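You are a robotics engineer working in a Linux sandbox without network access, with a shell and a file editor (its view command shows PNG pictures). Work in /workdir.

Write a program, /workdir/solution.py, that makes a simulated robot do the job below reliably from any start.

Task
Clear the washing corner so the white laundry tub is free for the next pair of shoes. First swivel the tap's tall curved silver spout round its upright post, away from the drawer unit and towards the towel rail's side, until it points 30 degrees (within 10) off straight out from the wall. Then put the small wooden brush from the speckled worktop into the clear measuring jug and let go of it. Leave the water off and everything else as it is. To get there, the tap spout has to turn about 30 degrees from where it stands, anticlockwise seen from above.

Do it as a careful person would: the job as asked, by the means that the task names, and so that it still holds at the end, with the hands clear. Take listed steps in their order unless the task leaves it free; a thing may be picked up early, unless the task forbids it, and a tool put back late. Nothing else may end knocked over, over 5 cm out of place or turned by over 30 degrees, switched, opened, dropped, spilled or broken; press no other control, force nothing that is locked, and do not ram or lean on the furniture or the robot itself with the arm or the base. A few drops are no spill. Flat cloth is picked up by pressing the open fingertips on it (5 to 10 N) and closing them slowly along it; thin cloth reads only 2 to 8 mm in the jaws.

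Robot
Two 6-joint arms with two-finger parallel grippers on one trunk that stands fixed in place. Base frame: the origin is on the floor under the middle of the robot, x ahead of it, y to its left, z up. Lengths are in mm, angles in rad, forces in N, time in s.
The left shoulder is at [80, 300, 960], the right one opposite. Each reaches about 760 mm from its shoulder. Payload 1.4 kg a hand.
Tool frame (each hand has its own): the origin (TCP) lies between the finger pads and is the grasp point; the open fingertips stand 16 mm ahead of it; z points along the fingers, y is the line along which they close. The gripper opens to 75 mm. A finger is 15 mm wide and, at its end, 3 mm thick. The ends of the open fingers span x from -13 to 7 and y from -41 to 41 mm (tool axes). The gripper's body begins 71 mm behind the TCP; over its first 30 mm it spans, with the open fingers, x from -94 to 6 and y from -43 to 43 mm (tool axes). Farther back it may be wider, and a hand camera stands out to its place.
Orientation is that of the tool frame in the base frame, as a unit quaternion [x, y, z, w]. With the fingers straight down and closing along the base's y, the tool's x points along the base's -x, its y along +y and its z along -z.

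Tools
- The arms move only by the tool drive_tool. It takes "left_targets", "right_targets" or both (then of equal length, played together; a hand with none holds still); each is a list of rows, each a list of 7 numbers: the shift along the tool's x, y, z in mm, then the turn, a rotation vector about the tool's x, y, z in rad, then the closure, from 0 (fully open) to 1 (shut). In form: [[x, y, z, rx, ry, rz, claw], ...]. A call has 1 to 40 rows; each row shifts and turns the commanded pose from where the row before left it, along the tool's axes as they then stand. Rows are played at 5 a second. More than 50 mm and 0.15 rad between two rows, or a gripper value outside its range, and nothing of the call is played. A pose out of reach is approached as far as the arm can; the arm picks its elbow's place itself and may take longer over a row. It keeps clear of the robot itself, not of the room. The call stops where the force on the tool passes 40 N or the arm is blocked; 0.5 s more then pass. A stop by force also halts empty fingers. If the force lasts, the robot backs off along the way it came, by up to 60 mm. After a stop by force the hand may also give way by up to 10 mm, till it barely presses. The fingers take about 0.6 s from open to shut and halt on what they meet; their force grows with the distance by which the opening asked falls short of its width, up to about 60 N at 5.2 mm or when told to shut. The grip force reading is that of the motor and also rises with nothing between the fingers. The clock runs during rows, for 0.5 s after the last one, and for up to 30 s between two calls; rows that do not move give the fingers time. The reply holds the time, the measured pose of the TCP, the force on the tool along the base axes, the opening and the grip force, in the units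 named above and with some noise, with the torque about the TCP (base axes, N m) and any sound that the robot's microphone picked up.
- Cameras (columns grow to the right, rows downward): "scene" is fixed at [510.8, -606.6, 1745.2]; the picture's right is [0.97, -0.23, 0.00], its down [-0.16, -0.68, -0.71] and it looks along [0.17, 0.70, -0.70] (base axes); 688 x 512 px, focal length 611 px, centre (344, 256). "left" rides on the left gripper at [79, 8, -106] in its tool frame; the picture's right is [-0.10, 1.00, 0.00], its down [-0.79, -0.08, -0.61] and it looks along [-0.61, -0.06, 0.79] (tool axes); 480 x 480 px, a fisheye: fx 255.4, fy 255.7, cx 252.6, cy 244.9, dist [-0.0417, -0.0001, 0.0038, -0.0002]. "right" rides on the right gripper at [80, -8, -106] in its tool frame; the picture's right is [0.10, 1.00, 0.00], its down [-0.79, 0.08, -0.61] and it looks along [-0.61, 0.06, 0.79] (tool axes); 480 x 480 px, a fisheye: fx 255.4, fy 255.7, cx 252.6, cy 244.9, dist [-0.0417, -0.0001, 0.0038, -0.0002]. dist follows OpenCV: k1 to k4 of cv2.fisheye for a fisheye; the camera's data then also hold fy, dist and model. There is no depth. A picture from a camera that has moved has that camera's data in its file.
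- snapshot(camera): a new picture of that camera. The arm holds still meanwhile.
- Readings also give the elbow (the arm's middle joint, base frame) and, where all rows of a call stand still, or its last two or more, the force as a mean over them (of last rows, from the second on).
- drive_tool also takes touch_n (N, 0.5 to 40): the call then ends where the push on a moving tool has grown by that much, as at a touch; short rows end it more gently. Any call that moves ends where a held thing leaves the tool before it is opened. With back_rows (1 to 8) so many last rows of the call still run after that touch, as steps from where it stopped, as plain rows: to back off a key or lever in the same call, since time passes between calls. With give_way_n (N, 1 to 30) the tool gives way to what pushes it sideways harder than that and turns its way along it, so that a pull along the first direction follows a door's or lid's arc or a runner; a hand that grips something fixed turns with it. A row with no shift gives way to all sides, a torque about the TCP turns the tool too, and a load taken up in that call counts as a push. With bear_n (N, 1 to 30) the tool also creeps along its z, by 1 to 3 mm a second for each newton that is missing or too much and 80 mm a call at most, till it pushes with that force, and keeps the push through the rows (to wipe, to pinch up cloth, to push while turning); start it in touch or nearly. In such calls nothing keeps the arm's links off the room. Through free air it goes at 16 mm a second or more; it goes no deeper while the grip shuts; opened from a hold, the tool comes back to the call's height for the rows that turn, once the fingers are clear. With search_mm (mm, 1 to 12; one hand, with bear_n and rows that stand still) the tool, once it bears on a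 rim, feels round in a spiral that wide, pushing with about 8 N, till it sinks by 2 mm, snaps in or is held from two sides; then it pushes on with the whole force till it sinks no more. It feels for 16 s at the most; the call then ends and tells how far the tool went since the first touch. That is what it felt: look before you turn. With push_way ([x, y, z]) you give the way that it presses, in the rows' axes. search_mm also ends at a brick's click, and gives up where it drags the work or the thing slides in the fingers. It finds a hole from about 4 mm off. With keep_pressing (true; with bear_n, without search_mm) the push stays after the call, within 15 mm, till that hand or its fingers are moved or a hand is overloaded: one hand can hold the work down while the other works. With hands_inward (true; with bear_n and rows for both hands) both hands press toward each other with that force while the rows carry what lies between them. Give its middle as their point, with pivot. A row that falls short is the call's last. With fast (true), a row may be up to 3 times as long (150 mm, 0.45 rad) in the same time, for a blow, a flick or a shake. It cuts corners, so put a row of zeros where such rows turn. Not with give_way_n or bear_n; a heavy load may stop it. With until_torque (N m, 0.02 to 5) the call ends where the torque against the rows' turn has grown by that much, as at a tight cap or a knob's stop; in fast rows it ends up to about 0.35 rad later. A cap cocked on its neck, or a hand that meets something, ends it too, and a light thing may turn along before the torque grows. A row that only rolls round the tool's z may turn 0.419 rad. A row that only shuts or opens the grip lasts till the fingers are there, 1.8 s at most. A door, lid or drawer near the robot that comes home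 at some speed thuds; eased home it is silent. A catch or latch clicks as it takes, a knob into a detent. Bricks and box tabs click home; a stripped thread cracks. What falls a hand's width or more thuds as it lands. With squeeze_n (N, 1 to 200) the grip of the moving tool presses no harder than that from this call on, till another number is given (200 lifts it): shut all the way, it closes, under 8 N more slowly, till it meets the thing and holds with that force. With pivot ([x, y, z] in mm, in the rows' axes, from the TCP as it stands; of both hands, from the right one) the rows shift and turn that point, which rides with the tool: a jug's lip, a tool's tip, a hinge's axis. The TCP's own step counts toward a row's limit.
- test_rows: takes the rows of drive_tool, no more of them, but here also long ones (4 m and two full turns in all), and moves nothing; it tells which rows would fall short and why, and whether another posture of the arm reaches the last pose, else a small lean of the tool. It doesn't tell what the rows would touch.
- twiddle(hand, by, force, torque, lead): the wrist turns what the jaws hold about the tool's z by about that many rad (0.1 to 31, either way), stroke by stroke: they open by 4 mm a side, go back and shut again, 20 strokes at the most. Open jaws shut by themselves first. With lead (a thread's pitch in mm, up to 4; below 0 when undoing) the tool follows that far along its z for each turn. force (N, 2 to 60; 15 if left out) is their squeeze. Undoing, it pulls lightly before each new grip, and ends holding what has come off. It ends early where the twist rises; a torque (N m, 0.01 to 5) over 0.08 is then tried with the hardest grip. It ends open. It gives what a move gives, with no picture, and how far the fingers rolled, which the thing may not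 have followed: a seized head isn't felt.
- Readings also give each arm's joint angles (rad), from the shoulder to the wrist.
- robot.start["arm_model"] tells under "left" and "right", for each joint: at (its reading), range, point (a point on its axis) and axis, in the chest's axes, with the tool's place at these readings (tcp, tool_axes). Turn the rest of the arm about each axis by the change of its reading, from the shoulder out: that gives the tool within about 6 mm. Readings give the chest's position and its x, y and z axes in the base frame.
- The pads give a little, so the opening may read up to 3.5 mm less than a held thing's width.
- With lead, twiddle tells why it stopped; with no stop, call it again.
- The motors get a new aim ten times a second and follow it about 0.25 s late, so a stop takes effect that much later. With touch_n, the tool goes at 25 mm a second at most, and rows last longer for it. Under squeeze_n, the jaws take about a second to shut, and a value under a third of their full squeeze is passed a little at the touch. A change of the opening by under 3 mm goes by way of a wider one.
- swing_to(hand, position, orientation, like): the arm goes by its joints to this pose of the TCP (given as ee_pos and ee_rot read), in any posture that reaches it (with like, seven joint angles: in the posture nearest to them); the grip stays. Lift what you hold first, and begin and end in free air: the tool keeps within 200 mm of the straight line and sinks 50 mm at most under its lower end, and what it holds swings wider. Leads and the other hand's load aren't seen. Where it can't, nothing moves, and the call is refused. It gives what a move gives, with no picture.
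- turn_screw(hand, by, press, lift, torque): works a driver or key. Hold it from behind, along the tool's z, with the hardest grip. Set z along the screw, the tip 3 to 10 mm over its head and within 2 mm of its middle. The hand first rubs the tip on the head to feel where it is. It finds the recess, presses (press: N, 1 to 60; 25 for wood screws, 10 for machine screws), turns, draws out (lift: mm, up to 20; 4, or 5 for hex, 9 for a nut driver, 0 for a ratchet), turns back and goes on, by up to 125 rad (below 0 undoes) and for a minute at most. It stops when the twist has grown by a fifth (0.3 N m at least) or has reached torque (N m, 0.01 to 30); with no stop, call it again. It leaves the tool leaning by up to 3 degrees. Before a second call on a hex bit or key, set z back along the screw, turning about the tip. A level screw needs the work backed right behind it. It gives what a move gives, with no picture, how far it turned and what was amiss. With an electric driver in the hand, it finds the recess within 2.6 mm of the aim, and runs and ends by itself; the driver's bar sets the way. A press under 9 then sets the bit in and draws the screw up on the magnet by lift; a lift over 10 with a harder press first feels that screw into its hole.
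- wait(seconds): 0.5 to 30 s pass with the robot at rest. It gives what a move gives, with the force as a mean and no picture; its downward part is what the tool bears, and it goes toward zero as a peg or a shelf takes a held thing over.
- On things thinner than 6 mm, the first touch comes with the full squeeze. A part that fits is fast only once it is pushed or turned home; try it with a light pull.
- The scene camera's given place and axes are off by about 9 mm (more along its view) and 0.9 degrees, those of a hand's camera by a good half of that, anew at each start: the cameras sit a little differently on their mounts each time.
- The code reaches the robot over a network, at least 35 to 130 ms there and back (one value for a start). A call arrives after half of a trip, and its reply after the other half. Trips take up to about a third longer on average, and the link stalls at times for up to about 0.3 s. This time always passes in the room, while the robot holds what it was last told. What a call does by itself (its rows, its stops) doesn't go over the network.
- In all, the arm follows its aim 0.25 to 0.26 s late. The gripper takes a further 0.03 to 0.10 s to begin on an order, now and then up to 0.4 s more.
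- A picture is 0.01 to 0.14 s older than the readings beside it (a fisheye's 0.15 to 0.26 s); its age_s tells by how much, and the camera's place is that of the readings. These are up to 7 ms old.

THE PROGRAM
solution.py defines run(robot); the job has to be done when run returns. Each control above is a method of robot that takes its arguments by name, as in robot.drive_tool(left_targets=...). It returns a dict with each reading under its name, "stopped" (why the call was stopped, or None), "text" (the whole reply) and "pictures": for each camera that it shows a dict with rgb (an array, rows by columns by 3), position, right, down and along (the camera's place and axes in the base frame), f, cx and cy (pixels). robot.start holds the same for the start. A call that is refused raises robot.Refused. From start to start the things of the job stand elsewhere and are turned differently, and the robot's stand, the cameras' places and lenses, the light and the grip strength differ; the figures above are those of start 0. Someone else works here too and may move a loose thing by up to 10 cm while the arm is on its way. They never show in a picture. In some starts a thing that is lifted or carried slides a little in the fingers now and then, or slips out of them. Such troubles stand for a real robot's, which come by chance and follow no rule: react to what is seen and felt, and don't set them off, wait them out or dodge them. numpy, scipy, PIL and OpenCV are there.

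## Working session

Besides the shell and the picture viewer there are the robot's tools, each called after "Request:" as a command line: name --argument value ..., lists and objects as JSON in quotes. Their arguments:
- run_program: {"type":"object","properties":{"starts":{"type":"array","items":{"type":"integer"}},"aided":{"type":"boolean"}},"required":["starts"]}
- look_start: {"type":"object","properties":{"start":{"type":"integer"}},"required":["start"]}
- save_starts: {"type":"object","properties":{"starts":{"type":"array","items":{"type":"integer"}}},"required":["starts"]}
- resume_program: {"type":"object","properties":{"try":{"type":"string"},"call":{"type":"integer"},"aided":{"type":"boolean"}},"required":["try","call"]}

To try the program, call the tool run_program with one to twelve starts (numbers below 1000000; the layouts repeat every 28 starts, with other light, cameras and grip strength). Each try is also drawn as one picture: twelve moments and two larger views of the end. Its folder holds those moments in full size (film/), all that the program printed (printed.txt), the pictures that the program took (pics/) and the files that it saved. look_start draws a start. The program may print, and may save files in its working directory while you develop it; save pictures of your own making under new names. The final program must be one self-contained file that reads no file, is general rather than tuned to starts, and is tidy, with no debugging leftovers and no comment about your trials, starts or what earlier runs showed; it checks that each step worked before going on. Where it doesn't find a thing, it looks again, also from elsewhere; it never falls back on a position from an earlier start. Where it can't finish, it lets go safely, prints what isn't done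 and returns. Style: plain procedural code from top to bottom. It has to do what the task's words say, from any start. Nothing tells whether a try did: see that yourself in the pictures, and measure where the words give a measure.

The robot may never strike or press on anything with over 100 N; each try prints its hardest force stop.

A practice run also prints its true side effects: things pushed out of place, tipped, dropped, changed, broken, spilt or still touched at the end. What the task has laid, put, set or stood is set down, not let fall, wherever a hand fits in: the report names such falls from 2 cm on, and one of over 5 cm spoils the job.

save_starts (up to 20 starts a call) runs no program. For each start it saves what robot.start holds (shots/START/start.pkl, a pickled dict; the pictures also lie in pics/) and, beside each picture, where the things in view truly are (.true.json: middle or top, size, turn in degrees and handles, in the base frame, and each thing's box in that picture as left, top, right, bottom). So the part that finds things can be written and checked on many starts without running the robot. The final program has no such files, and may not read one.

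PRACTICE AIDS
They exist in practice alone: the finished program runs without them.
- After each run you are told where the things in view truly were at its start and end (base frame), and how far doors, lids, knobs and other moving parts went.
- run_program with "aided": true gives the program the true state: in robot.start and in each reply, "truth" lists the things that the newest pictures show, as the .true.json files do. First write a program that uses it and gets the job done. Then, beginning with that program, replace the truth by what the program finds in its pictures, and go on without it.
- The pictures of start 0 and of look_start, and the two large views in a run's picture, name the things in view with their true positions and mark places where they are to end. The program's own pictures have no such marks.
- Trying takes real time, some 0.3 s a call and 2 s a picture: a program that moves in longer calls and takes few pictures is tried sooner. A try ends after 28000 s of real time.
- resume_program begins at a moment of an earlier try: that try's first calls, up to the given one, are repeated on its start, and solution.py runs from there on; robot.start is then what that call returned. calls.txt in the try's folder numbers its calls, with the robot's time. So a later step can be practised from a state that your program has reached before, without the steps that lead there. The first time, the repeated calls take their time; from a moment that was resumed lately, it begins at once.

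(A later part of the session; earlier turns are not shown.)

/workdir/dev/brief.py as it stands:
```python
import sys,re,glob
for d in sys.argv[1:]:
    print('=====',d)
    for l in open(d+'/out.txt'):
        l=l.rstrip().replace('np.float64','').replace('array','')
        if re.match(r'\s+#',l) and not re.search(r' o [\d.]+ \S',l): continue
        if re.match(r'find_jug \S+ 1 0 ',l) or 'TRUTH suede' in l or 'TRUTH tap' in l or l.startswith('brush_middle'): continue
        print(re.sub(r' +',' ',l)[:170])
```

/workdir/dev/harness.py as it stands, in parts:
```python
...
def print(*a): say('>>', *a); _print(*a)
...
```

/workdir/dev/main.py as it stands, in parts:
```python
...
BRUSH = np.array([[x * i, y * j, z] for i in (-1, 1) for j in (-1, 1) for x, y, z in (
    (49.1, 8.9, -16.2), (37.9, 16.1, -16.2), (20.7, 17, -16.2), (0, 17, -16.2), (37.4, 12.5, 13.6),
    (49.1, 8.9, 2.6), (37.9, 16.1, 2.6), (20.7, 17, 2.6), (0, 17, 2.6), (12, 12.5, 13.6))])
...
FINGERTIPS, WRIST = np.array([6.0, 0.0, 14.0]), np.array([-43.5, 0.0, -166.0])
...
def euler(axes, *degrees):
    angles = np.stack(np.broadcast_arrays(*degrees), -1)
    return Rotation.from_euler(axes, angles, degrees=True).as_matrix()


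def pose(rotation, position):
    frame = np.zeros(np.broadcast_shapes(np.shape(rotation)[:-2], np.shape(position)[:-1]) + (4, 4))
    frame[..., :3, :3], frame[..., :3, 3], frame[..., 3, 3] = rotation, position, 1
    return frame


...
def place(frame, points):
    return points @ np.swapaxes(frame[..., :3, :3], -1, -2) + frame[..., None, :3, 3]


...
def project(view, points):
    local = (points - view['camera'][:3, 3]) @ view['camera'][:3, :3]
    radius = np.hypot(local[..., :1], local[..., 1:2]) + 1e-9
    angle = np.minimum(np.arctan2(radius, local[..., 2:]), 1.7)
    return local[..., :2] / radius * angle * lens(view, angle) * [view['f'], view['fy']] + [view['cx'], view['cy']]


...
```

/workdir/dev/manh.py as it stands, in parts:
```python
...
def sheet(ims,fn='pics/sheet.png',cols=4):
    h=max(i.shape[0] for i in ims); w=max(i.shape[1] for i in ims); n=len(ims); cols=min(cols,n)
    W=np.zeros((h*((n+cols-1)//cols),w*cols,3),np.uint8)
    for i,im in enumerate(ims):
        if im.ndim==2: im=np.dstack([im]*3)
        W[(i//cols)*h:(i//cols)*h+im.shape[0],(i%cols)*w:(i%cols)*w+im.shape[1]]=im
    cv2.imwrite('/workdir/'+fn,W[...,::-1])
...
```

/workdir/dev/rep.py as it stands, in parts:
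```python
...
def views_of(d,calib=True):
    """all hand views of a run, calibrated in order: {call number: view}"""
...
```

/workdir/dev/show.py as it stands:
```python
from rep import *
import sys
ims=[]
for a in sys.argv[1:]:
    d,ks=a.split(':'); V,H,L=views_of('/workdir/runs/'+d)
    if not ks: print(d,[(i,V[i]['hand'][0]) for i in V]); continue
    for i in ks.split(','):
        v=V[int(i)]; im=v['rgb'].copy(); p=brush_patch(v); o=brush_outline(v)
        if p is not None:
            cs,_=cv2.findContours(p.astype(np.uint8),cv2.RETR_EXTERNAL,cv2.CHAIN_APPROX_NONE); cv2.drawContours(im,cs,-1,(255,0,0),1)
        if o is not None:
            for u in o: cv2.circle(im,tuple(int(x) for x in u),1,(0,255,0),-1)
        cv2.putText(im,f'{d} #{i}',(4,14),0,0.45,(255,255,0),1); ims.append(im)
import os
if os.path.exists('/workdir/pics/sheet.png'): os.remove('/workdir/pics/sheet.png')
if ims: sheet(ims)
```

Request:
run_program --starts '[18,57,60,61,62,64,65,66]' --aided true

```text
start 18: the program ran to its end; ended at 161 s after 89 calls; force stops 0; side effects: none; picture: runs/011_start18/film.png
truly, at the start (base frame, mm): tap spout middle [917.0, -300.0, 1130.0], turned to 0.0 degrees (shut 0.0, open 60.0); suede brush middle [563.0, 40.0, 885.0], turned -4.0 degrees; measuring jug middle [555.0, 174.0, 942.0], turned 179.0 degrees; kettle switch middle [623.0, 369.0, 908.0], turned to 0.0 degrees (shut 0.0, open 14.0); kettle base middle [679.0, 466.0, 881.0], turned -60.0 degrees; top drawer middle [692.0, 310.0, 744.0], slid to 0.0 (shut 0.0, open 445.0); kettle middle [695.0, 438.0, 984.0], turned -60.0 degrees; kettle lid middle [681.0, 463.0, 1085.0], turned to -0.0 degrees (shut 0.0, open 82.0); second drawer middle [692.0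, 310.0, 609.0], slid to 0.0 (shut 0.0, open 445.0)
truly, at the end (base frame, mm): tap spout middle [926.0, -336.0, 1130.0], turned to 27.8 degrees (shut 0.0, open 60.0); suede brush middle [568.0, 174.0, 910.0], turned 146.0 degrees; measuring jug middle [556.0, 174.0, 942.0], turned 179.0 degrees; kettle switch middle [623.0, 369.0, 908.0], turned to 0.0 degrees (shut 0.0, open 14.0); kettle lid middle [681.0, 463.0, 1085.0], turned to -0.0 degrees (shut 0.0, open 82.0); kettle middle [695.0, 438.0, 984.0], turned -60.0 degrees; kettle base middle [679.0, 466.0, 881.0], turned -60.0 degrees; top drawer middle [692.0, 310.0, 744.0], slid to 0.0 (shut 0.0, open 445.0)
truly, parts that move: tap spout turns from 0 (shut) to 60 (open) degrees: 0 at the start, 0 to 27.8 on the way, 27.8 at the end; kettle switch turns from 0 (shut) to 14 (open) degrees: 0 at the start, 0 to 0 on the way, 0 at the end; top drawer slides from 0 (shut) to 445 (open) mm: 0 at the start, 0 to 0 on the way, 0 at the end; kettle lid turns from 0 (shut) to 82 (open) degrees: -0 at the start, -0 to -0 on the way, -0 at the end; second drawer slides from 0 (shut) to 445 (open) mm: 0 at the start, 0 to 0 on the way, 0 at the end; hot tap turns from 0 (shut) to 85 (open) degrees: 0 at the start, 0 to 0 on the way, 0 at the end; cold tap turns from 0 (shut) to 85 (open) degrees: -0 at the start, -0 to -0 on the way, -0 at the end
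The spout stands at 1 degrees.
The spout stands at 28 degrees.
Done: the spout is turned and the brush is in the jug.

start 57: the program ran to its end; ended at 264 s after 154 calls; force stops 0; side effects: none; picture: runs/011_start57/film.png
truly, at the start (base frame, mm): tap spout middle [917.0, -300.0, 1130.0], turned to 0.0 degrees (shut 0.0, open 60.0); suede brush middle [506.0, 140.0, 885.0], turned 90.0 degrees; measuring jug middle [705.0, 151.0, 942.0], turned -132.0 degrees; kettle switch middle [623.0, 369.0, 908.0], turned to 0.0 degrees (shut 0.0, open 14.0); top drawer middle [692.0, 310.0, 744.0], slid to 0.0 (shut 0.0, open 445.0); kettle base middle [679.0, 466.0, 881.0], turned -60.0 degrees; kettle middle [695.0, 438.0, 984.0], turned -60.0 degrees; kettle lid middle [681.0, 463.0, 1085.0], turned to -0.0 degrees (shut 0.0, open 82.0); second drawer middle [692.0, 310.0, 609.0], slid to 0.0 (shut 0.0, open 445.0)
truly, at the end (base frame, mm): tap spout middle [926.0, -336.0, 1130.0], turned to 27.2 degrees (shut 0.0, open 60.0); suede brush middle [703.0, 242.0, 887.0], turned 16.0 degrees; measuring jug middle [695.0, 158.0, 942.0], turned -130.0 degrees; kettle switch middle [623.0, 369.0, 908.0], turned to 0.0 degrees (shut 0.0, open 14.0); kettle lid middle [681.0, 463.0, 1085.0], turned to -0.0 degrees (shut 0.0, open 82.0); kettle middle [695.0, 438.0, 984.0], turned -60.0 degrees; kettle base middle [679.0, 466.0, 881.0], turned -60.0 degrees; top drawer middle [692.0, 310.0, 744.0], slid to 0.0 (shut 0.0, open 445.0)
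truly, parts that move: tap spout turns from 0 (shut) to 60 (open) degrees: 0 at the start, 0 to 27.2 on the way, 27.2 at the end; kettle switch turns from 0 (shut) to 14 (open) degrees: 0 at the start, 0 to 0 on the way, 0 at the end; top drawer slides from 0 (shut) to 445 (open) mm: 0 at the start, 0 to 0 on the way, 0 at the end; kettle lid turns from 0 (shut) to 82 (open) degrees: -0 at the start, -0 to -0 on the way, -0 at the end; second drawer slides from 0 (shut) to 445 (open) mm: 0 at the start, 0 to 0 on the way, 0 at the end; hot tap turns from 0 (shut) to 85 (open) degrees: 0 at the start, 0 to 0 on the way, 0 at the end; cold tap turns from 0 (shut) to 85 (open) degrees: -0 at the start, -0 to -0 on the way, -0 at the end
The spout stands at -0 degrees.
The spout stands at 25 degrees.
The left hand stopped: stopped in row 8 (left hand): the held thing left the tool; the commanded pose is now the measured one
The brush is not in the jaws.
The left hand stopped: stopped in row 6 (left hand): the held thing left the tool; the commanded pose is now the measured one
The brush is not in the jaws.
Not done: the brush is not in the jug.

start 60: the program ran to its end; ended at 179 s after 102 calls; force stops 0; side effects: none; picture: runs/011_start60/film.png
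truly, at the start (base frame, mm): tap spout middle [917.0, -250.0, 1130.0], turned to 0.0 degrees (shut 0.0, open 60.0); suede brush middle [520.0, 120.0, 885.0], turned -180.0 degrees; measuring jug middle [654.0, 227.0, 942.0], turned 97.0 degrees; kettle switch middle [623.0, 419.0, 908.0], turned to 0.0 degrees (shut 0.0, open 14.0); top drawer middle [692.0, 360.0, 744.0], slid to 0.0 (shut 0.0, open 445.0); kettle base middle [679.0, 516.0, 881.0], turned -60.0 degrees; kettle middle [695.0, 488.0, 984.0], turned -60.0 degrees; kettle lid middle [681.0, 513.0, 1085.0], turned to -0.0 degrees (shut 0.0, open 82.0); second drawer middle [692.0, 360.0, 609.0], slid to 0.0 (shut 0.0, open 445.0)
truly, at the end (base frame, mm): tap spout middle [926.0, -287.0, 1130.0], turned to 28.0 degrees (shut 0.0, open 60.0); suede brush middle [706.0, 165.0, 922.0], turned 171.0 degrees; measuring jug middle [728.0, 179.0, 942.0], turned 95.0 degrees; kettle switch middle [623.0, 419.0, 908.0], turned to 0.0 degrees (shut 0.0, open 14.0); kettle lid middle [681.0, 513.0, 1085.0], turned to -0.0 degrees (shut 0.0, open 82.0); kettle middle [695.0, 488.0, 984.0], turned -60.0 degrees; kettle base middle [679.0, 516.0, 881.0], turned -60.0 degrees; top drawer middle [692.0, 360.0, 744.0], slid to 0.0 (shut 0.0, open 445.0)
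truly, parts that move: tap spout turns from 0 (shut) to 60 (open) degrees: 0 at the start, 0 to 28 on the way, 28 at the end; kettle switch turns from 0 (shut) to 14 (open) degrees: 0 at the start, 0 to 0 on the way, 0 at the end; top drawer slides from 0 (shut) to 445 (open) mm: 0 at the start, 0 to 0 on the way, 0 at the end; kettle lid turns from 0 (shut) to 82 (open) degrees: -0 at the start, -0 to -0 on the way, -0 at the end; second drawer slides from 0 (shut) to 445 (open) mm: 0 at the start, 0 to 0 on the way, 0 at the end; hot tap turns from 0 (shut) to 85 (open) degrees: 0 at the start, 0 to 0 on the way, 0 at the end; cold tap turns from 0 (shut) to 85 (open) degrees: -0 at the start, -0 to -0 on the way, -0 at the end
The spout stands at -0 degrees.
The spout stands at 28 degrees.
The jug may have been moved.
Done: the spout is turned and the brush is in the jug.

start 61: the program ran to its end; ended at 179 s after 106 calls; force stops 0; side effects: none; picture: runs/011_start61/film.png
truly, at the start (base frame, mm): tap spout middle [917.0, -300.0, 1130.0], turned to 0.0 degrees (shut 0.0, open 60.0); suede brush middle [520.0, 70.0, 885.0], turned -180.0 degrees; measuring jug middle [701.0, 211.0, 942.0], turned -10.0 degrees; kettle switch middle [623.0, 369.0, 908.0], turned to 0.0 degrees (shut 0.0, open 14.0); top drawer middle [692.0, 310.0, 744.0], slid to 0.0 (shut 0.0, open 445.0); kettle base middle [679.0, 466.0, 881.0], turned -60.0 degrees; kettle middle [695.0, 438.0, 984.0], turned -60.0 degrees; kettle lid middle [681.0, 463.0, 1085.0], turned to -0.0 degrees (shut 0.0, open 82.0); second drawer middle [692.0, 310.0, 609.0], slid to 0.0 (shut 0.0, open 445.0)
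truly, at the end (base frame, mm): tap spout middle [927.0, -338.0, 1130.0], turned to 29.2 degrees (shut 0.0, open 60.0); suede brush middle [667.0, 213.0, 921.0], turned 179.0 degrees; measuring jug middle [701.0, 212.0, 942.0], turned -11.0 degrees; kettle switch middle [623.0, 369.0, 908.0], turned to 0.0 degrees (shut 0.0, open 14.0); kettle lid middle [681.0, 463.0, 1085.0], turned to -0.0 degrees (shut 0.0, open 82.0); kettle middle [695.0, 438.0, 984.0], turned -60.0 degrees; kettle base middle [679.0, 466.0, 881.0], turned -60.0 degrees; top drawer middle [692.0, 310.0, 744.0], slid to 0.0 (shut 0.0, open 445.0)
truly, parts that move: tap spout turns from 0 (shut) to 60 (open) degrees: 0 at the start, 0 to 29.2 on the way, 29.2 at the end; kettle switch turns from 0 (shut) to 14 (open) degrees: 0 at the start, 0 to 0 on the way, 0 at the end; top drawer slides from 0 (shut) to 445 (open) mm: 0 at the start, 0 to 0 on the way, 0 at the end; kettle lid turns from 0 (shut) to 82 (open) degrees: -0 at the start, -0 to -0 on the way, -0 at the end; second drawer slides from 0 (shut) to 445 (open) mm: 0 at the start, 0 to 0 on the way, 0 at the end; hot tap turns from 0 (shut) to 85 (open) degrees: 0 at the start, 0 to 0 on the way, 0 at the end; cold tap turns from 0 (shut) to 85 (open) degrees: -0 at the start, -0 to -0 on the way, -0 at the end
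The spout stands at -0 degrees.
The spout stands at 29 degrees.
The jug may have been moved.
Done: the spout is turned and the brush is in the jug.

start 62: the program ran to its end; ended at 154 s after 89 calls; force stops 0; side effects: none; picture: runs/011_start62/film.png
truly, at the start (base frame, mm): tap spout middle [917.0, -300.0, 1130.0], turned to 0.0 degrees (shut 0.0, open 60.0); suede brush middle [505.0, 120.0, 885.0], turned 152.0 degrees; measuring jug middle [708.0, 115.0, 942.0], turned -94.0 degrees; kettle switch middle [623.0, 369.0, 908.0], turned to 0.0 degrees (shut 0.0, open 14.0); top drawer middle [692.0, 310.0, 744.0], slid to 0.0 (shut 0.0, open 445.0); kettle base middle [679.0, 466.0, 881.0], turned -60.0 degrees; kettle middle [695.0, 438.0, 984.0], turned -60.0 degrees; kettle lid middle [681.0, 463.0, 1085.0], turned to -0.0 degrees (shut 0.0, open 82.0); second drawer middle [692.0, 310.0, 609.0], slid to 0.0 (shut 0.0, open 445.0)
truly, at the end (base frame, mm): tap spout middle [926.0, -336.0, 1130.0], turned to 27.7 degrees (shut 0.0, open 60.0); suede brush middle [686.0, 131.0, 922.0], turned 170.0 degrees; measuring jug middle [708.0, 115.0, 942.0], turned -94.0 degrees; kettle switch middle [623.0, 369.0, 908.0], turned to 0.0 degrees (shut 0.0, open 14.0); kettle lid middle [681.0, 463.0, 1085.0], turned to -0.0 degrees (shut 0.0, open 82.0); kettle middle [695.0, 438.0, 984.0], turned -60.0 degrees; kettle base middle [679.0, 466.0, 881.0], turned -60.0 degrees; top drawer middle [692.0, 310.0, 744.0], slid to 0.0 (shut 0.0, open 445.0)
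truly, parts that move: tap spout turns from 0 (shut) to 60 (open) degrees: 0 at the start, 0 to 27.7 on the way, 27.7 at the end; kettle switch turns from 0 (shut) to 14 (open) degrees: 0 at the start, 0 to 0 on the way, 0 at the end; top drawer slides from 0 (shut) to 445 (open) mm: 0 at the start, 0 to 0 on the way, 0 at the end; kettle lid turns from 0 (shut) to 82 (open) degrees: -0 at the start, -0 to -0 on the way, -0 at the end; second drawer slides from 0 (shut) to 445 (open) mm: 0 at the start, 0 to 0 on the way, 0 at the end; hot tap turns from 0 (shut) to 85 (open) degrees: 0 at the start, 0 to 0 on the way, 0 at the end; cold tap turns from 0 (shut) to 85 (open) degrees: -0 at the start, -0 to -0 on the way, -0 at the end
The spout stands at 0 degrees.
The spout stands at 28 degrees.
Done: the spout is turned and the brush is in the jug.

start 64: the program ran to its end; ended at 160 s after 89 calls; force stops 0; side effects: none; picture: runs/011_start64/film.png
truly, at the start (base frame, mm): tap spout middle [917.0, -250.0, 1130.0], turned to 0.0 degrees (shut 0.0, open 60.0); suede brush middle [522.0, 171.0, 885.0], turned -16.0 degrees; measuring jug middle [730.0, 232.0, 942.0], turned -82.0 degrees; kettle switch middle [623.0, 419.0, 908.0], turned to 0.0 degrees (shut 0.0, open 14.0); top drawer middle [692.0, 360.0, 744.0], slid to 0.0 (shut 0.0, open 445.0); kettle base middle [679.0, 516.0, 881.0], turned -60.0 degrees; kettle middle [695.0, 488.0, 984.0], turned -60.0 degrees; kettle lid middle [681.0, 513.0, 1085.0], turned to -0.0 degrees (shut 0.0, open 82.0); second drawer middle [692.0, 360.0, 609.0], slid to 0.0 (shut 0.0, open 445.0)
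truly, at the end (base frame, mm): tap spout middle [926.0, -286.0, 1130.0], turned to 27.7 degrees (shut 0.0, open 60.0); suede brush middle [704.0, 239.0, 923.0], turned 13.0 degrees; measuring jug middle [730.0, 231.0, 942.0], turned -82.0 degrees; kettle switch middle [623.0, 419.0, 908.0], turned to 0.0 degrees (shut 0.0, open 14.0); kettle lid middle [681.0, 513.0, 1085.0], turned to -0.0 degrees (shut 0.0, open 82.0); kettle middle [695.0, 488.0, 984.0], turned -60.0 degrees; kettle base middle [679.0, 516.0, 881.0], turned -60.0 degrees; top drawer middle [692.0, 360.0, 744.0], slid to 0.0 (shut 0.0, open 445.0)
truly, parts that move: tap spout turns from 0 (shut) to 60 (open) degrees: 0 at the start, 0 to 27.7 on the way, 27.7 at the end; kettle switch turns from 0 (shut) to 14 (open) degrees: 0 at the start, 0 to 0 on the way, 0 at the end; top drawer slides from 0 (shut) to 445 (open) mm: 0 at the start, 0 to 0 on the way, 0 at the end; kettle lid turns from 0 (shut) to 82 (open) degrees: -0 at the start, -0 to -0 on the way, -0 at the end; second drawer slides from 0 (shut) to 445 (open) mm: 0 at the start, 0 to 0 on the way, 0 at the end; hot tap turns from 0 (shut) to 85 (open) degrees: 0 at the start, 0 to 0 on the way, 0 at the end; cold tap turns from 0 (shut) to 85 (open) degrees: -0 at the start, -0 to -0 on the way, -0 at the end
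The spout stands at -0 degrees.
The spout stands at 26 degrees.
Done: the spout is turned and the brush is in the jug.

start 65: the program ran to its end; ended at 416 s after 208 calls; force stops 0; side effects: none; picture: runs/011_start65/film.png
truly, at the start (base frame, mm): tap spout middle [917.0, -300.0, 1130.0], turned to 0.0 degrees (shut 0.0, open 60.0); suede brush middle [520.0, 70.0, 885.0], turned -180.0 degrees; measuring jug middle [722.0, 167.0, 942.0], turned -87.0 degrees; kettle base middle [679.0, 466.0, 881.0], turned -60.0 degrees; top drawer middle [692.0, 310.0, 744.0], slid to 0.0 (shut 0.0, open 445.0); kettle middle [695.0, 438.0, 984.0], turned -60.0 degrees; kettle lid middle [681.0, 463.0, 1085.0], turned to -0.0 degrees (shut 0.0, open 82.0); second drawer middle [692.0, 310.0, 609.0], slid to 0.0 (shut 0.0, open 445.0)
truly, at the end (base frame, mm): tap spout middle [926.0, -337.0, 1130.0], turned to 28.2 degrees (shut 0.0, open 60.0); suede brush middle [526.0, 108.0, 885.0], turned 82.0 degrees; measuring jug middle [722.0, 167.0, 942.0], turned -87.0 degrees; kettle switch middle [623.0, 369.0, 908.0], turned to 0.0 degrees (shut 0.0, open 14.0); kettle lid middle [681.0, 463.0, 1085.0], turned to -0.0 degrees (shut 0.0, open 82.0); kettle middle [695.0, 438.0, 984.0], turned -60.0 degrees; kettle base middle [679.0, 466.0, 881.0], turned -60.0 degrees; top drawer middle [692.0, 310.0, 744.0], slid to 0.0 (shut 0.0, open 445.0)
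truly, parts that move: tap spout turns from 0 (shut) to 60 (open) degrees: 0 at the start, 0 to 28.2 on the way, 28.2 at the end; top drawer slides from 0 (shut) to 445 (open) mm: 0 at the start, 0 to 0 on the way, 0 at the end; kettle lid turns from 0 (shut) to 82 (open) degrees: -0 at the start, -0 to -0 on the way, -0 at the end; second drawer slides from 0 (shut) to 445 (open) mm: 0 at the start, 0 to 0 on the way, 0 at the end; hot tap turns from 0 (shut) to 85 (open) degrees: 0 at the start, 0 to 0 on the way, 0 at the end; cold tap turns from 0 (shut) to 85 (open) degrees: -0 at the start, -0 to -0 on the way, -0 at the end; kettle switch turns from 0 (shut) to 14 (open) degrees: 0 at the start, 0 to 0 on the way, 0 at the end
The spout stands at 0 degrees.
The spout stands at 28 degrees.
Not done: the brush is not in the jug.

start 66: the program ran to its end; ended at 162 s after 89 calls; force stops 0; side effects: none; picture: runs/011_start66/film.png
truly, at the start (base frame, mm): tap spout middle [917.0, -250.0, 1130.0], turned to 0.0 degrees (shut 0.0, open 60.0); suede brush middle [652.0, 102.0, 885.0], turned -1.0 degrees; measuring jug middle [704.0, 220.0, 942.0], turned 18.0 degrees; kettle switch middle [623.0, 419.0, 908.0], turned to 0.0 degrees (shut 0.0, open 14.0); top drawer middle [692.0, 360.0, 744.0], slid to 0.0 (shut 0.0, open 445.0); kettle base middle [679.0, 516.0, 881.0], turned -60.0 degrees; kettle middle [695.0, 488.0, 984.0], turned -60.0 degrees; kettle lid middle [681.0, 513.0, 1085.0], turned to -0.0 degrees (shut 0.0, open 82.0); second drawer middle [692.0, 360.0, 609.0], slid to 0.0 (shut 0.0, open 445.0)
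truly, at the end (base frame, mm): tap spout middle [926.0, -286.0, 1130.0], turned to 27.9 degrees (shut 0.0, open 60.0); suede brush middle [673.0, 221.0, 918.0], turned -14.0 degrees; measuring jug middle [703.0, 221.0, 942.0], turned 18.0 degrees; kettle switch middle [623.0, 419.0, 908.0], turned to 0.0 degrees (shut 0.0, open 14.0); kettle lid middle [681.0, 513.0, 1085.0], turned to -0.0 degrees (shut 0.0, open 82.0); kettle middle [695.0, 488.0, 984.0], turned -60.0 degrees; kettle base middle [679.0, 516.0, 881.0], turned -60.0 degrees; top drawer middle [692.0, 360.0, 744.0], slid to 0.0 (shut 0.0, open 445.0)
truly, parts that move: tap spout turns from 0 (shut) to 60 (open) degrees: 0 at the start, 0 to 27.9 on the way, 27.9 at the end; kettle switch turns from 0 (shut) to 14 (open) degrees: 0 at the start, 0 to 0 on the way, 0 at the end; top drawer slides from 0 (shut) to 445 (open) mm: 0 at the start, 0 to 0 on the way, 0 at the end; kettle lid turns from 0 (shut) to 82 (open) degrees: -0 at the start, -0 to -0 on the way, -0 at the end; second drawer slides from 0 (shut) to 445 (open) mm: 0 at the start, 0 to 0 on the way, 0 at the end; hot tap turns from 0 (shut) to 85 (open) degrees: 0 at the start, 0 to 0 on the way, 0 at the end; cold tap turns from 0 (shut) to 85 (open) degrees: -0 at the start, -0 to -0 on the way, -0 at the end
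The spout stands at 0 degrees.
The spout stands at 28 degrees.
Done: the spout is turned and the brush is in the jug.
```

```bash
cd /workdir; python dev/brief.py runs/011_start65 | grep -v "map_work\|find_handle" | sed -n 7,34p;  awk '/#30 /,0' runs/011_start57/out.txt | sed 's/np.float64//g; s/array//g' | grep -v "snapshot\|1 0 \[\|map_work\|find_handle" | cut -c1-150 | sed 's/  */ /g' | head -90
```

```text
find_spout 0.6s [ 996. -298.1 938. 28.2] err [ 1. 1.9 -12. -0. ]
>> The spout stands at 28 degrees.
mount_shift 0.0s [ 5.5 1.2 -14.3]
find_lying_brush 0.3s [521.3 70.3 884.4] -0 up 1.0 err (([ 1.3, 0.3, -0.6]), (-0.3))
find_jug 0.4s 3 250 [721. 180.9 870.2] 13.4 err [-0.2 -0.5 0.2]
find_lying_brush 0.3s [521.3 70.3 884.5] -0 up 1.0 err (([ 1.3, 0.3, -0.5]), (-0.3))
plan_pinch 0.8s [504.4 70.4 883.9] z [ 77. -0. -64.] x [-64. 0. -77.] False
find_lying_brush 0.1s [523.6 71.5 888.8] -1 up 1.0 err (([3.6, 1.5, 3.8]), (-1.2))
jug_moved 0.1s False
plan_pinch 0.7s [507.7 71.8 888.7] z [ 72. -1. -69.] x [-69. 1. -72.] False
confirm_brush 0.1s [523.8 71.8 887.8] -1 up 1.0 err (([3.8, 1.8, 2.8]), (-0.5))
check_grip 0.1s [-11.1 0. 9.9] t -47 world err [2.3 0.7 2.1] offs [-0.4 -0. -0. -0.6 1.6 0.7]
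plan_set_down 3.0s [531.7 127.7 887.3] z [ -9. -73. -68.] x [ 8. 68. -73.]
find_jug 0.4s 3 250 [721. 182.9 871.2] 13.4 err [-0.2 1.5 1.2]
find_lying_brush 0.3s [527.2 109.2 885.4] 82 up 1.0 err (([1.2, 1.2, 0.4]), (-0.2))
plan_pinch 0.1s [532.4 145.7 884.2] z [ -5. -37. -93.] x [-13. -92. 37.] True
find_lying_brush 0.1s [527.1 107.5 887.8] -98 up 1.0 err (([ 1.1, -0.5, 2.8]), (0.1))
jug_moved 0.2s False
plan_pinch 0.1s [520.8 76.6 892.3] z [ 13. -5. -99.] x [14. 99. -3.] True
find_lying_brush 0.1s [529.4 109.4 890.2] 82 up 1.0 err (([3.4, 1.4, 5.2]), (-0.3))
jug_moved 0.2s False
plan_pinch 0.1s [534.7 145.8 889.5] z [ -5. -37. -93.] x [-13. -92. 37.] True
find_lying_brush 0.1s [527.5 109.5 887.8] -97 up 1.0 err (([1.5, 1.5, 2.8]), (0.6))
jug_moved 0.2s False
plan_pinch 0.1s [521.5 78.5 892.3] z [ 13. -5. -99.] x [13. 99. -3.] True
find_lying_brush 0.1s [529. 109. 890.6] 82 up 1.0 err (([3. , 1. , 5.6]), (0.1))
jug_moved 0.2s False
plan_pinch 0.1s [534.1 145.5 889.9] z [ -5. -37. -93.] x [-13. -92. 37.] True
 #30 48.4 l 4 [ 474. 339. 1113.] F [3. 0. 2.] o 59.9 
plan_pinch 0.1s [509.3 173.9 893.6] z [ 7. -37. -92.] x [ -2. -93. 37.] True
 #31 54.9 l 29 [508. 174. 953.] F [2. 0. 1.] o 59.9 
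find_lying_brush 0.1s [506.6 145.2 883.9] -90 up 1.0 err (([ 0.6, 5.2, -1.1]), (-0.2))
jug_moved 0.2s False
plan_pinch 0.1s [506.7 182. 883.2] z [ -0. -37. -93.] x [ -0. -93. 37.] True
 #34 57.9 l 9 [506. 179. 904.] F [-0. -1. 2.] o 59.9 
confirm_brush 0.1s [507. 147.7 881.6] -90 up 1.0 err (([ 1. , 7.7, -3.4]), (-0.2))
 #36 59.4 l 3 [508. 183. 890.] F [ 0. -1. 2.] o 59.9 
 #37 60.5 l 3 [507. 182. 888.] F [5. 2. 5.] o 59.9 
 #38 61.5 l 2 [507. 183. 888.] F [5. 1. 7.] o 59.9 
 #39 64.1 l 4 [502. 183. 888.] F [1. 2. 5.] o 32.0 
 TRUTH suede brush [504.0, 139.0, 885.0] 92.0 0 None
 #40 66.1 l 7 [501. 184. 907.] F [ 1. 0. -2.] o 32.0 
 TRUTH suede brush [503.0, 140.0, 902.0] 92.0 1 None
check_grip 0.1s [33.4 -2.2 23. ] t 26 world err [-0.1 5.8 -3.4] offs [ 0.4 -0.1 -0.1 -1.7 1.2 2.9]
 #42 75.5 l 40 [ 586. 187. 1120.] F [1. 1. 0.] o 30.2 
 TRUTH suede brush [573.0, 184.0, 1078.0] -1.0 75 None
 #43 77.0 l 5 [ 597. 187. 1126.] F [1. 0. 0.] o 30.2 
 TRUTH suede brush [586.0, 190.0, 1084.0] -40.0 78 None
find_jug 0.1s 1 130 [717.1 160.7 878.8] 10.6 err [ 2.5 -1. 8.8]
check_grip 0.1s [35.9 2.4 23.9] t 24 world err [ 4.5 -2.4 6.4] offs [ 0.3 -0.1 -0.1 -1.6 1.2 2.9]
plan_lowering 1.8s [ 717.1 160.7 1021.8] z [ 88. -19. -44.] x [-43. 9. -90.] from 1136.0 fall 46.0
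 #46 81.5 l 12 [ 668. 174. 1151.] F [ 9. -2. 5.] o 7.9 stopped in row 8 (left hand): the held thing left the tool; the commanded pose is now the m
 TRUTH suede brush [538.0, 164.0, 887.0] -150.0 175 None
>> The left hand stopped: stopped in row 8 (left hand): the held thing left the tool; the commanded pose is now the measured one
 TRUTH suede brush [541.0, 161.0, 887.0] -143.0 177 None
>> The brush is not in the jaws.
check_grip 0.0s False
 #48 83.5 l 4 [ 666. 174. 1154.] F [-2. 1. -2.] o 59.6 
 TRUTH suede brush [541.0, 160.0, 885.0] -141.0 180 None
 #49 85.1 l 5 [ 665. 173. 1104.] F [ 8. -2. 3.] o 59.6 
 #50 87.5 l 9 [ 464. 202. 1113.] F [ 3. -0. 0.] o 59.6 
 #52 89.4 l 6 [ 476. 45. 1122.] F [-5. 4. -5.] o 59.6 
 #54 92.4 l 11 [ 475. 339. 1115.] F [4. 1. 3.] o 59.6 
brush_middle 0.1s [544.4 159. 892.1]
find_jug 0.3s 3 250 [725.1 157.7 869.8] 8.2 err [10.5 -4. -0.2]
 #56 94.1 r 2 [ 639. -188. 1146.] F [-7. 1. -4.] o 75.1 
find_lying_brush 0.3s [545.5 158.9 888.5] 40 up -1.0 err (([ 4.5, -1.1, 3.5]), (1.1))
 #58 95.9 l 4 [ 475. 339. 1115.] F [4. 0. 2.] o 59.6 
plan_pinch 0.1s [517.4 135.2 889.7] z [ 29. 24. -93.] x [71. 60. 37.] True
 #59 102.0 l 27 [518. 132. 952.] F [-6. 3. 0.] o 59.6 
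find_lying_brush 0.1s [535.1 157.9 895.9] -141 up 1.0 err (([-5.9, -2.1, 10.9]), (-0.1))
jug_moved 0.1s False
plan_pinch 0.1s [506.4 134.8 895.1] z [ 29. 24. -93.] x [72. 58. 37.] True
 #62 104.5 l 7 [508. 137. 900.] F [ 5. -2. 0.] o 59.6 
confirm_brush 0.1s [535. 156.8 896. ] -141 up 1.0 err (([-6. , -3.2, 11. ]), (-0.1))
 #64 105.8 l 2 [508. 136. 900.] F [0. 1. 0.] o 59.6 
 #65 107.0 l 3 [511. 134. 898.] F [ 2. -1. 2.] o 59.6 
 #66 108.2 l 3 [508. 134. 890.] F [ 1. -0. 1.] o 59.6 
 #67 110.7 l 4 [507. 134. 887.] F [-3. 3. -0.] o 31.3 
 TRUTH suede brush [540.0, 162.0, 886.0] -144.0 180 None
 #68 112.3 l 5 [504. 134. 911.] F [ 4. -3. -2.] o 31.3 
 TRUTH suede brush [538.0, 161.0, 909.0] -144.0 179 None
check_grip 0.1s [36.4 -0. 12.8] t 22 world err [-6.7 -4.7 8.9] offs [ 0.1 -0.1 -0.1 -1.6 1.2 2.6]
 #70 121.3 l 40 [ 569. 182. 1118.] F [-2. -0. -1.] o 28.6 
 TRUTH suede brush [561.0, 198.0, 1079.0] -76.0 107 None
 #71 124.1 l 11 [ 595. 185. 1128.] F [-3. 0. -3.] o 28.4 
 TRUTH suede brush [587.0, 181.0, 1085.0] 7.0 98 None
find_jug 0.1s 1 130 [732.1 152.7 871.3] 4.6 err [17.5 -9. 1.3]
check_grip 0.1s [38.2 -3.1 17.5] t 23 world err [-4.5 2.2 9.1] offs [ 0. -0.1 -0.1 -1.6 1.2 2.5]
plan_lowering 2.0s [ 738. 151.4 1018.3] z [ 91. -20. -37.] x [-37. 8. -93.] from 1128.0 fall 52.0
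 #74 128.3 l 11 [ 650. 173. 1126.] F [1. 1. 1.] o 9.0 stopped in row 6 (left hand): the held thing left the tool; the commanded pose is now the mea
 TRUTH suede brush [704.0, 241.0, 888.0] 19.0 93 None
 TRUTH measuring jug [706.0, 151.0, 942.0] -132.0 0 None
>> The left hand stopped: stopped in row 6 (left hand): the held thing left the tool; the commanded pose is now the measured one
 TRUTH suede brush [703.0, 242.0, 887.0] 16.0 90 None
>> The brush is not in the jaws.
check_grip 0.1s False
 #76 130.3 l 4 [ 649. 174. 1131.] F [ 3. -1. 2.] o 60.3 
 #77 131.7 l 4 [ 648. 174. 1107.] F [12. -3. 6.] o 60.3 
 #78 133.9 l 8 [ 461. 202. 1118.] F [ 5. -0. 2.] o 60.3 
 #80 135.9 l 6 [ 476. 45. 1125.] F [-4. 4. -4.] o 60.3 
 #82 138.8 l 11 [ 473. 340. 1118.] F [ 1. 0. -0.] o 60.3 
brush_middle 0.1s [699.1 235.9 892.7]
find_jug 0.4s 3 250 [727.1 156.7 869.3] 6.4 err [11.5 -5. -0.7]
 #84 140.6 r 2 [ 640. -188. 1144.] F [ 3. -0. 2.] o 75.1 
find_lying_brush 0.3s [702.1 237.4 887.5] 16 up -1.0 err (([-0.9, -4.6, 0.5]), (0.4))
 #86 142.5 l 4 [ 473. 340. 1119.] F [2. 0. 1.] o 60.3 
plan_pinch 0.9s [672.4 232.4 897.7] z [ 74. 3. -67.] x [-61. -37. -69.] False
 #87 147.8 l 19 [682. 231. 992.] F [-6. 1. 3.] o 60.5 
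 TRUTH measuring jug [705.0, 152.0, 943.0] -133.0 0 None
 #88 150.0 l 8 [ 682. 232. 1106.] F [ 3. -1. 2.] o 60.3 
 TRUTH measuring jug [702.0, 154.0, 942.0] -130.0 0 None
 #89 152.4 l 9 [ 461. 204. 1120.] F [-1. 0. -3.] o 60.3 
 #91 154.4 l 6 [ 475. 46. 1125.] F [-5. 4. -4.] o 60.3 
 #93 157.4 l 11 [ 475. 341. 1118.] F [4. 1. 3.] o 60.3 
brush_middle 0.1s [698.2 236.5 892.7]
find_jug 0.4s 3 250 [717.1 162.7 872.8] 6.4 err [ 5.8 -2.3 2.8]
 #95 159.2 r 2 [ 639. -187. 1144.] F [-2. 0. -3.] o 75.1 
```

```bash
cd /workdir/dev; grep -h "mount_shift" ../runs/011_start*/out.txt | tr '\n' ';'; python show.py 011_start57:23,35,41,45,63,69,73 011_start62:66 2>&1 | tail -1; grep -n "snapshot.*left" ../runs/011_start57/out.txt | head -14 | tr '\n' ' '; grep "check_grip" ../runs/011_start62/out.txt -B1
```

```text
mount_shift 0.0s [ 2.  -3.1  2. ];mount_shift 0.0s [-6.5 -4.2 -1.8];mount_shift 0.0s [-1.5  8.8  4.2];mount_shift 0.0s [-13.9  -3.9   4.6];mount_shift 0.0s [ 5.4 -2.8  0.4];mount_shift 0.0s [-8.2  1.3  2.3];mount_shift 0.0s [-0.5  0.3  1.8];mount_shift 0.0s [-10.1  -2.2   1.2];mount_shift 0.0s [-0.3 -0.2 -0.5];mount_shift 0.0s [-7.7 -0.5 -0.9];mount_shift 0.0s [-4.1  2.4 -3.3];mount_shift 0.0s [ 1.8 -4.5 -4.9];mount_shift 0.0s [0.4 2.7 9.4];mount_shift 0.0s [  5.5   1.2 -14.3];mount_shift 0.0s [-4.   1.6 10.7];mount_shift 0.0s [-2.2  0.7 -5.2];37:   #23 snapshot {'camera': 'left'} 39:   #25 snapshot {'camera': 'left'} 41:   #27 snapshot {'camera': 'left'} 57:   #32 snapshot {'camera': 'left'} 63:   #35 snapshot {'camera': 'left'} 72:   #41 snapshot {'camera': 'left'} 79:   #45 snapshot {'camera': 'left'} 86:   #47 snapshot {'camera': 'left'} 94:   #51 snapshot {'camera': 'left'} 96:   #53 snapshot {'camera': 'left'} 98:   #55 snapshot {'camera': 'left'} 112:   #60 snapshot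 {'camera': 'left'} 118:   #63 snapshot {'camera': 'left'} 127:   #69 snapshot {'camera': 'left'}    #40 snapshot {'camera': 'left'}
check_grip 0.1s [-8.9  0.   3. ] t -22 world err [ 0.4 -0.6  3.2] offs [ 0.4  0.1  0.1  1.4  1.6 -2.6]
--
   #66 snapshot {'camera': 'left'}
check_grip 0.1s [32.4  0.  17.2] t 22 world err [-0.6 -1.3  2.7] offs [ 0.9  0.1  0.1  1.5  1.9 -2.3]
--
find_jug 0.1s 1 130 [711.1 123.9 870.5] 12.6 err [ 2.1 -5.5  0.5]
check_grip 0.1s [32.4  0.  17.2] t 22 world err [ 0.9 -2.8  3.4] offs [ 1.   0.1  0.1  1.5  1.9 -2.2]
--
   #72 snapshot {'camera': 'left'}
check_grip 0.1s [32.4  0.  17.2] t 22 world err [ 0.2 -2.2  4.5] offs [ 0.8  0.1  0.1  1.6  1.9 -2.4]
```

```bash
cd /workdir/dev; python show.py 011_start57:23,35,41,45,63,69,73 011_start62:66 2>&1 | tail -1
```

```text
(no output)
```

View /workdir/pics/sheet.png

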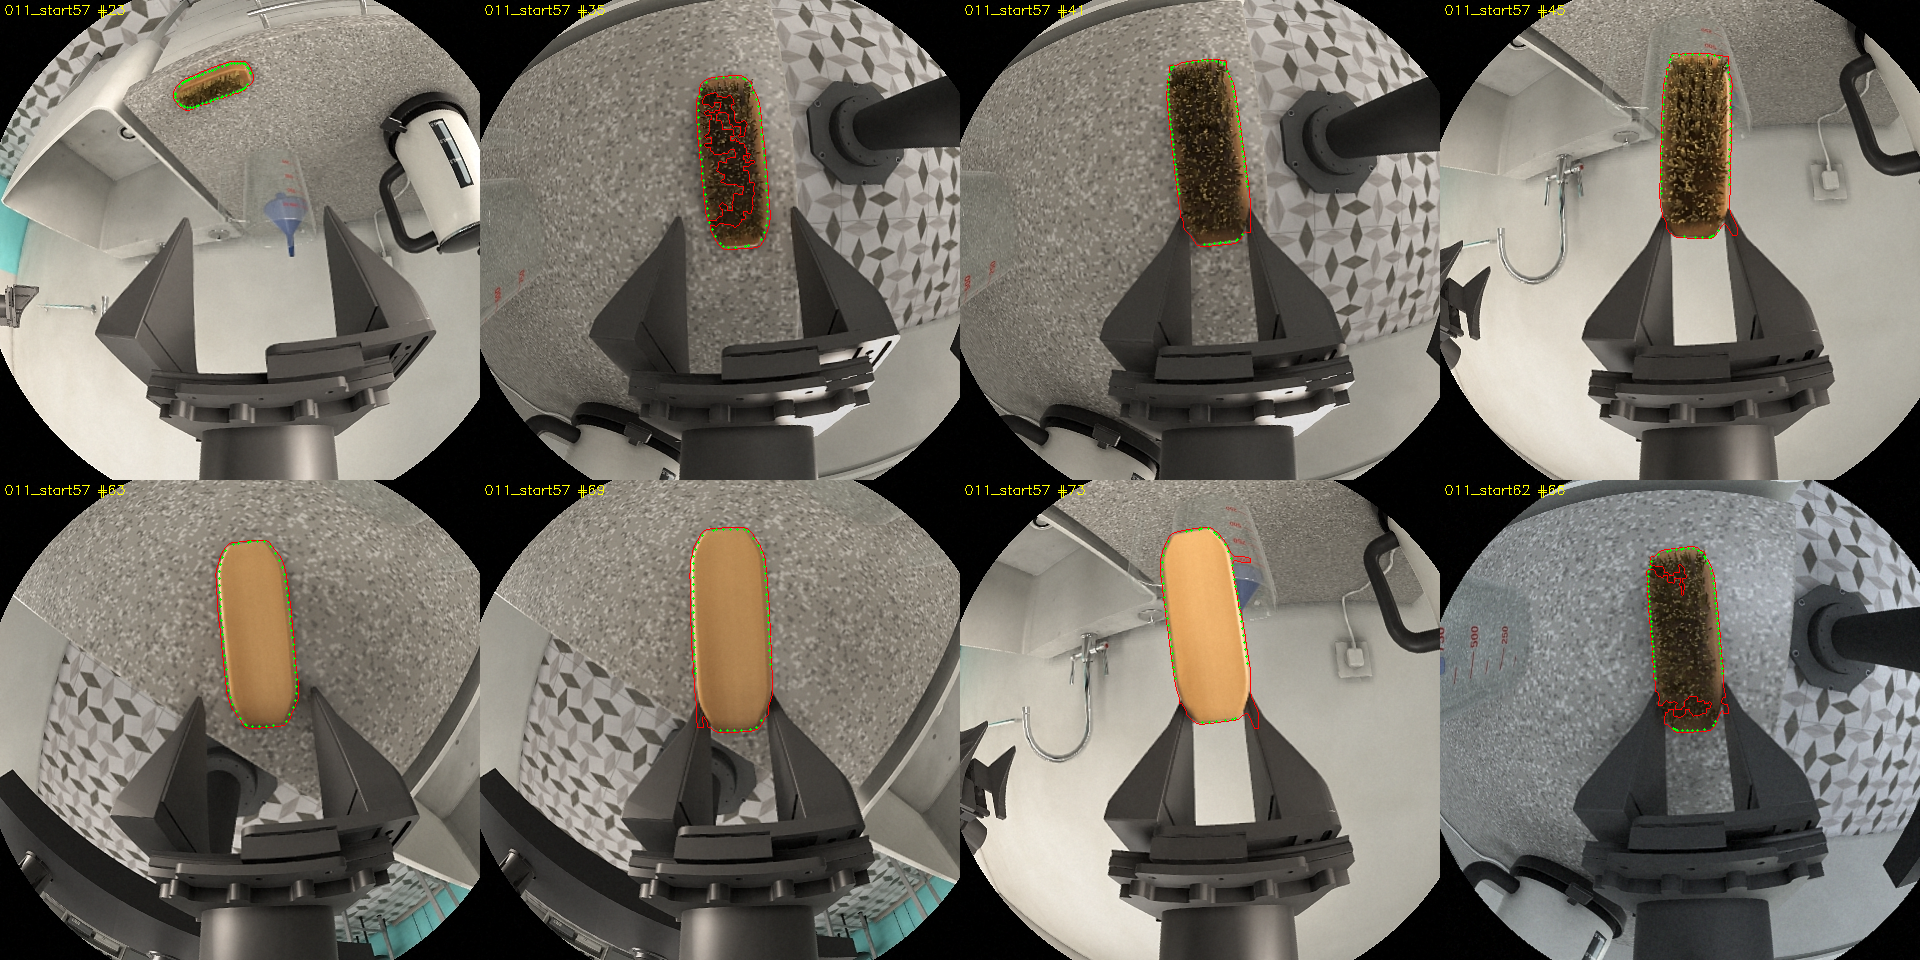

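```bash
cd /workdir/dev; cat > t34.py <<'E'
from rep import *
ims=[]
for d,ks in (('011_start57',(23,35,41,69)),('011_start62',(23,60,66,72))):
    V,H,L=views_of('../runs/'+d); print(H['left']['mount shift'])
    for i in ks:
        v=V[i]; S=2.4; x0,y0=155,30 if i>30 else 120
        im=cv2.resize(v['rgb'][y0:y0+260,x0:x0+200],None,fx=S,fy=S,interpolation=cv2.INTER_CUBIC); im=(255*(im/255.)**0.7).astype(np.uint8)
        def D(P,c):
            for u in project(v,P): cv2.circle(im,tuple(int(x) for x in (u+0.5-[x0,y0])*S),2,c,-1)
        o=v['opening']/2+1.5
        D(place(v['tool'],FINGERTIPS+[[0,o,0],[0,-o,0]]),(255,0,0))
        t=v['truth']['suede brush']
        if t['tilt']<3 or t['tilt']>177: D(place(pose(euler('ZX',t['yaw'],t['tilt']),t['centre']),BRUSH),(0,255,255))
        ims.append(im)
sheet(ims)
E
rm -f ../pics/sheet.png; python t34.py
```

```text
[-13.9  -3.9   4.6]
[-7.7 -0.5 -0.9]
```

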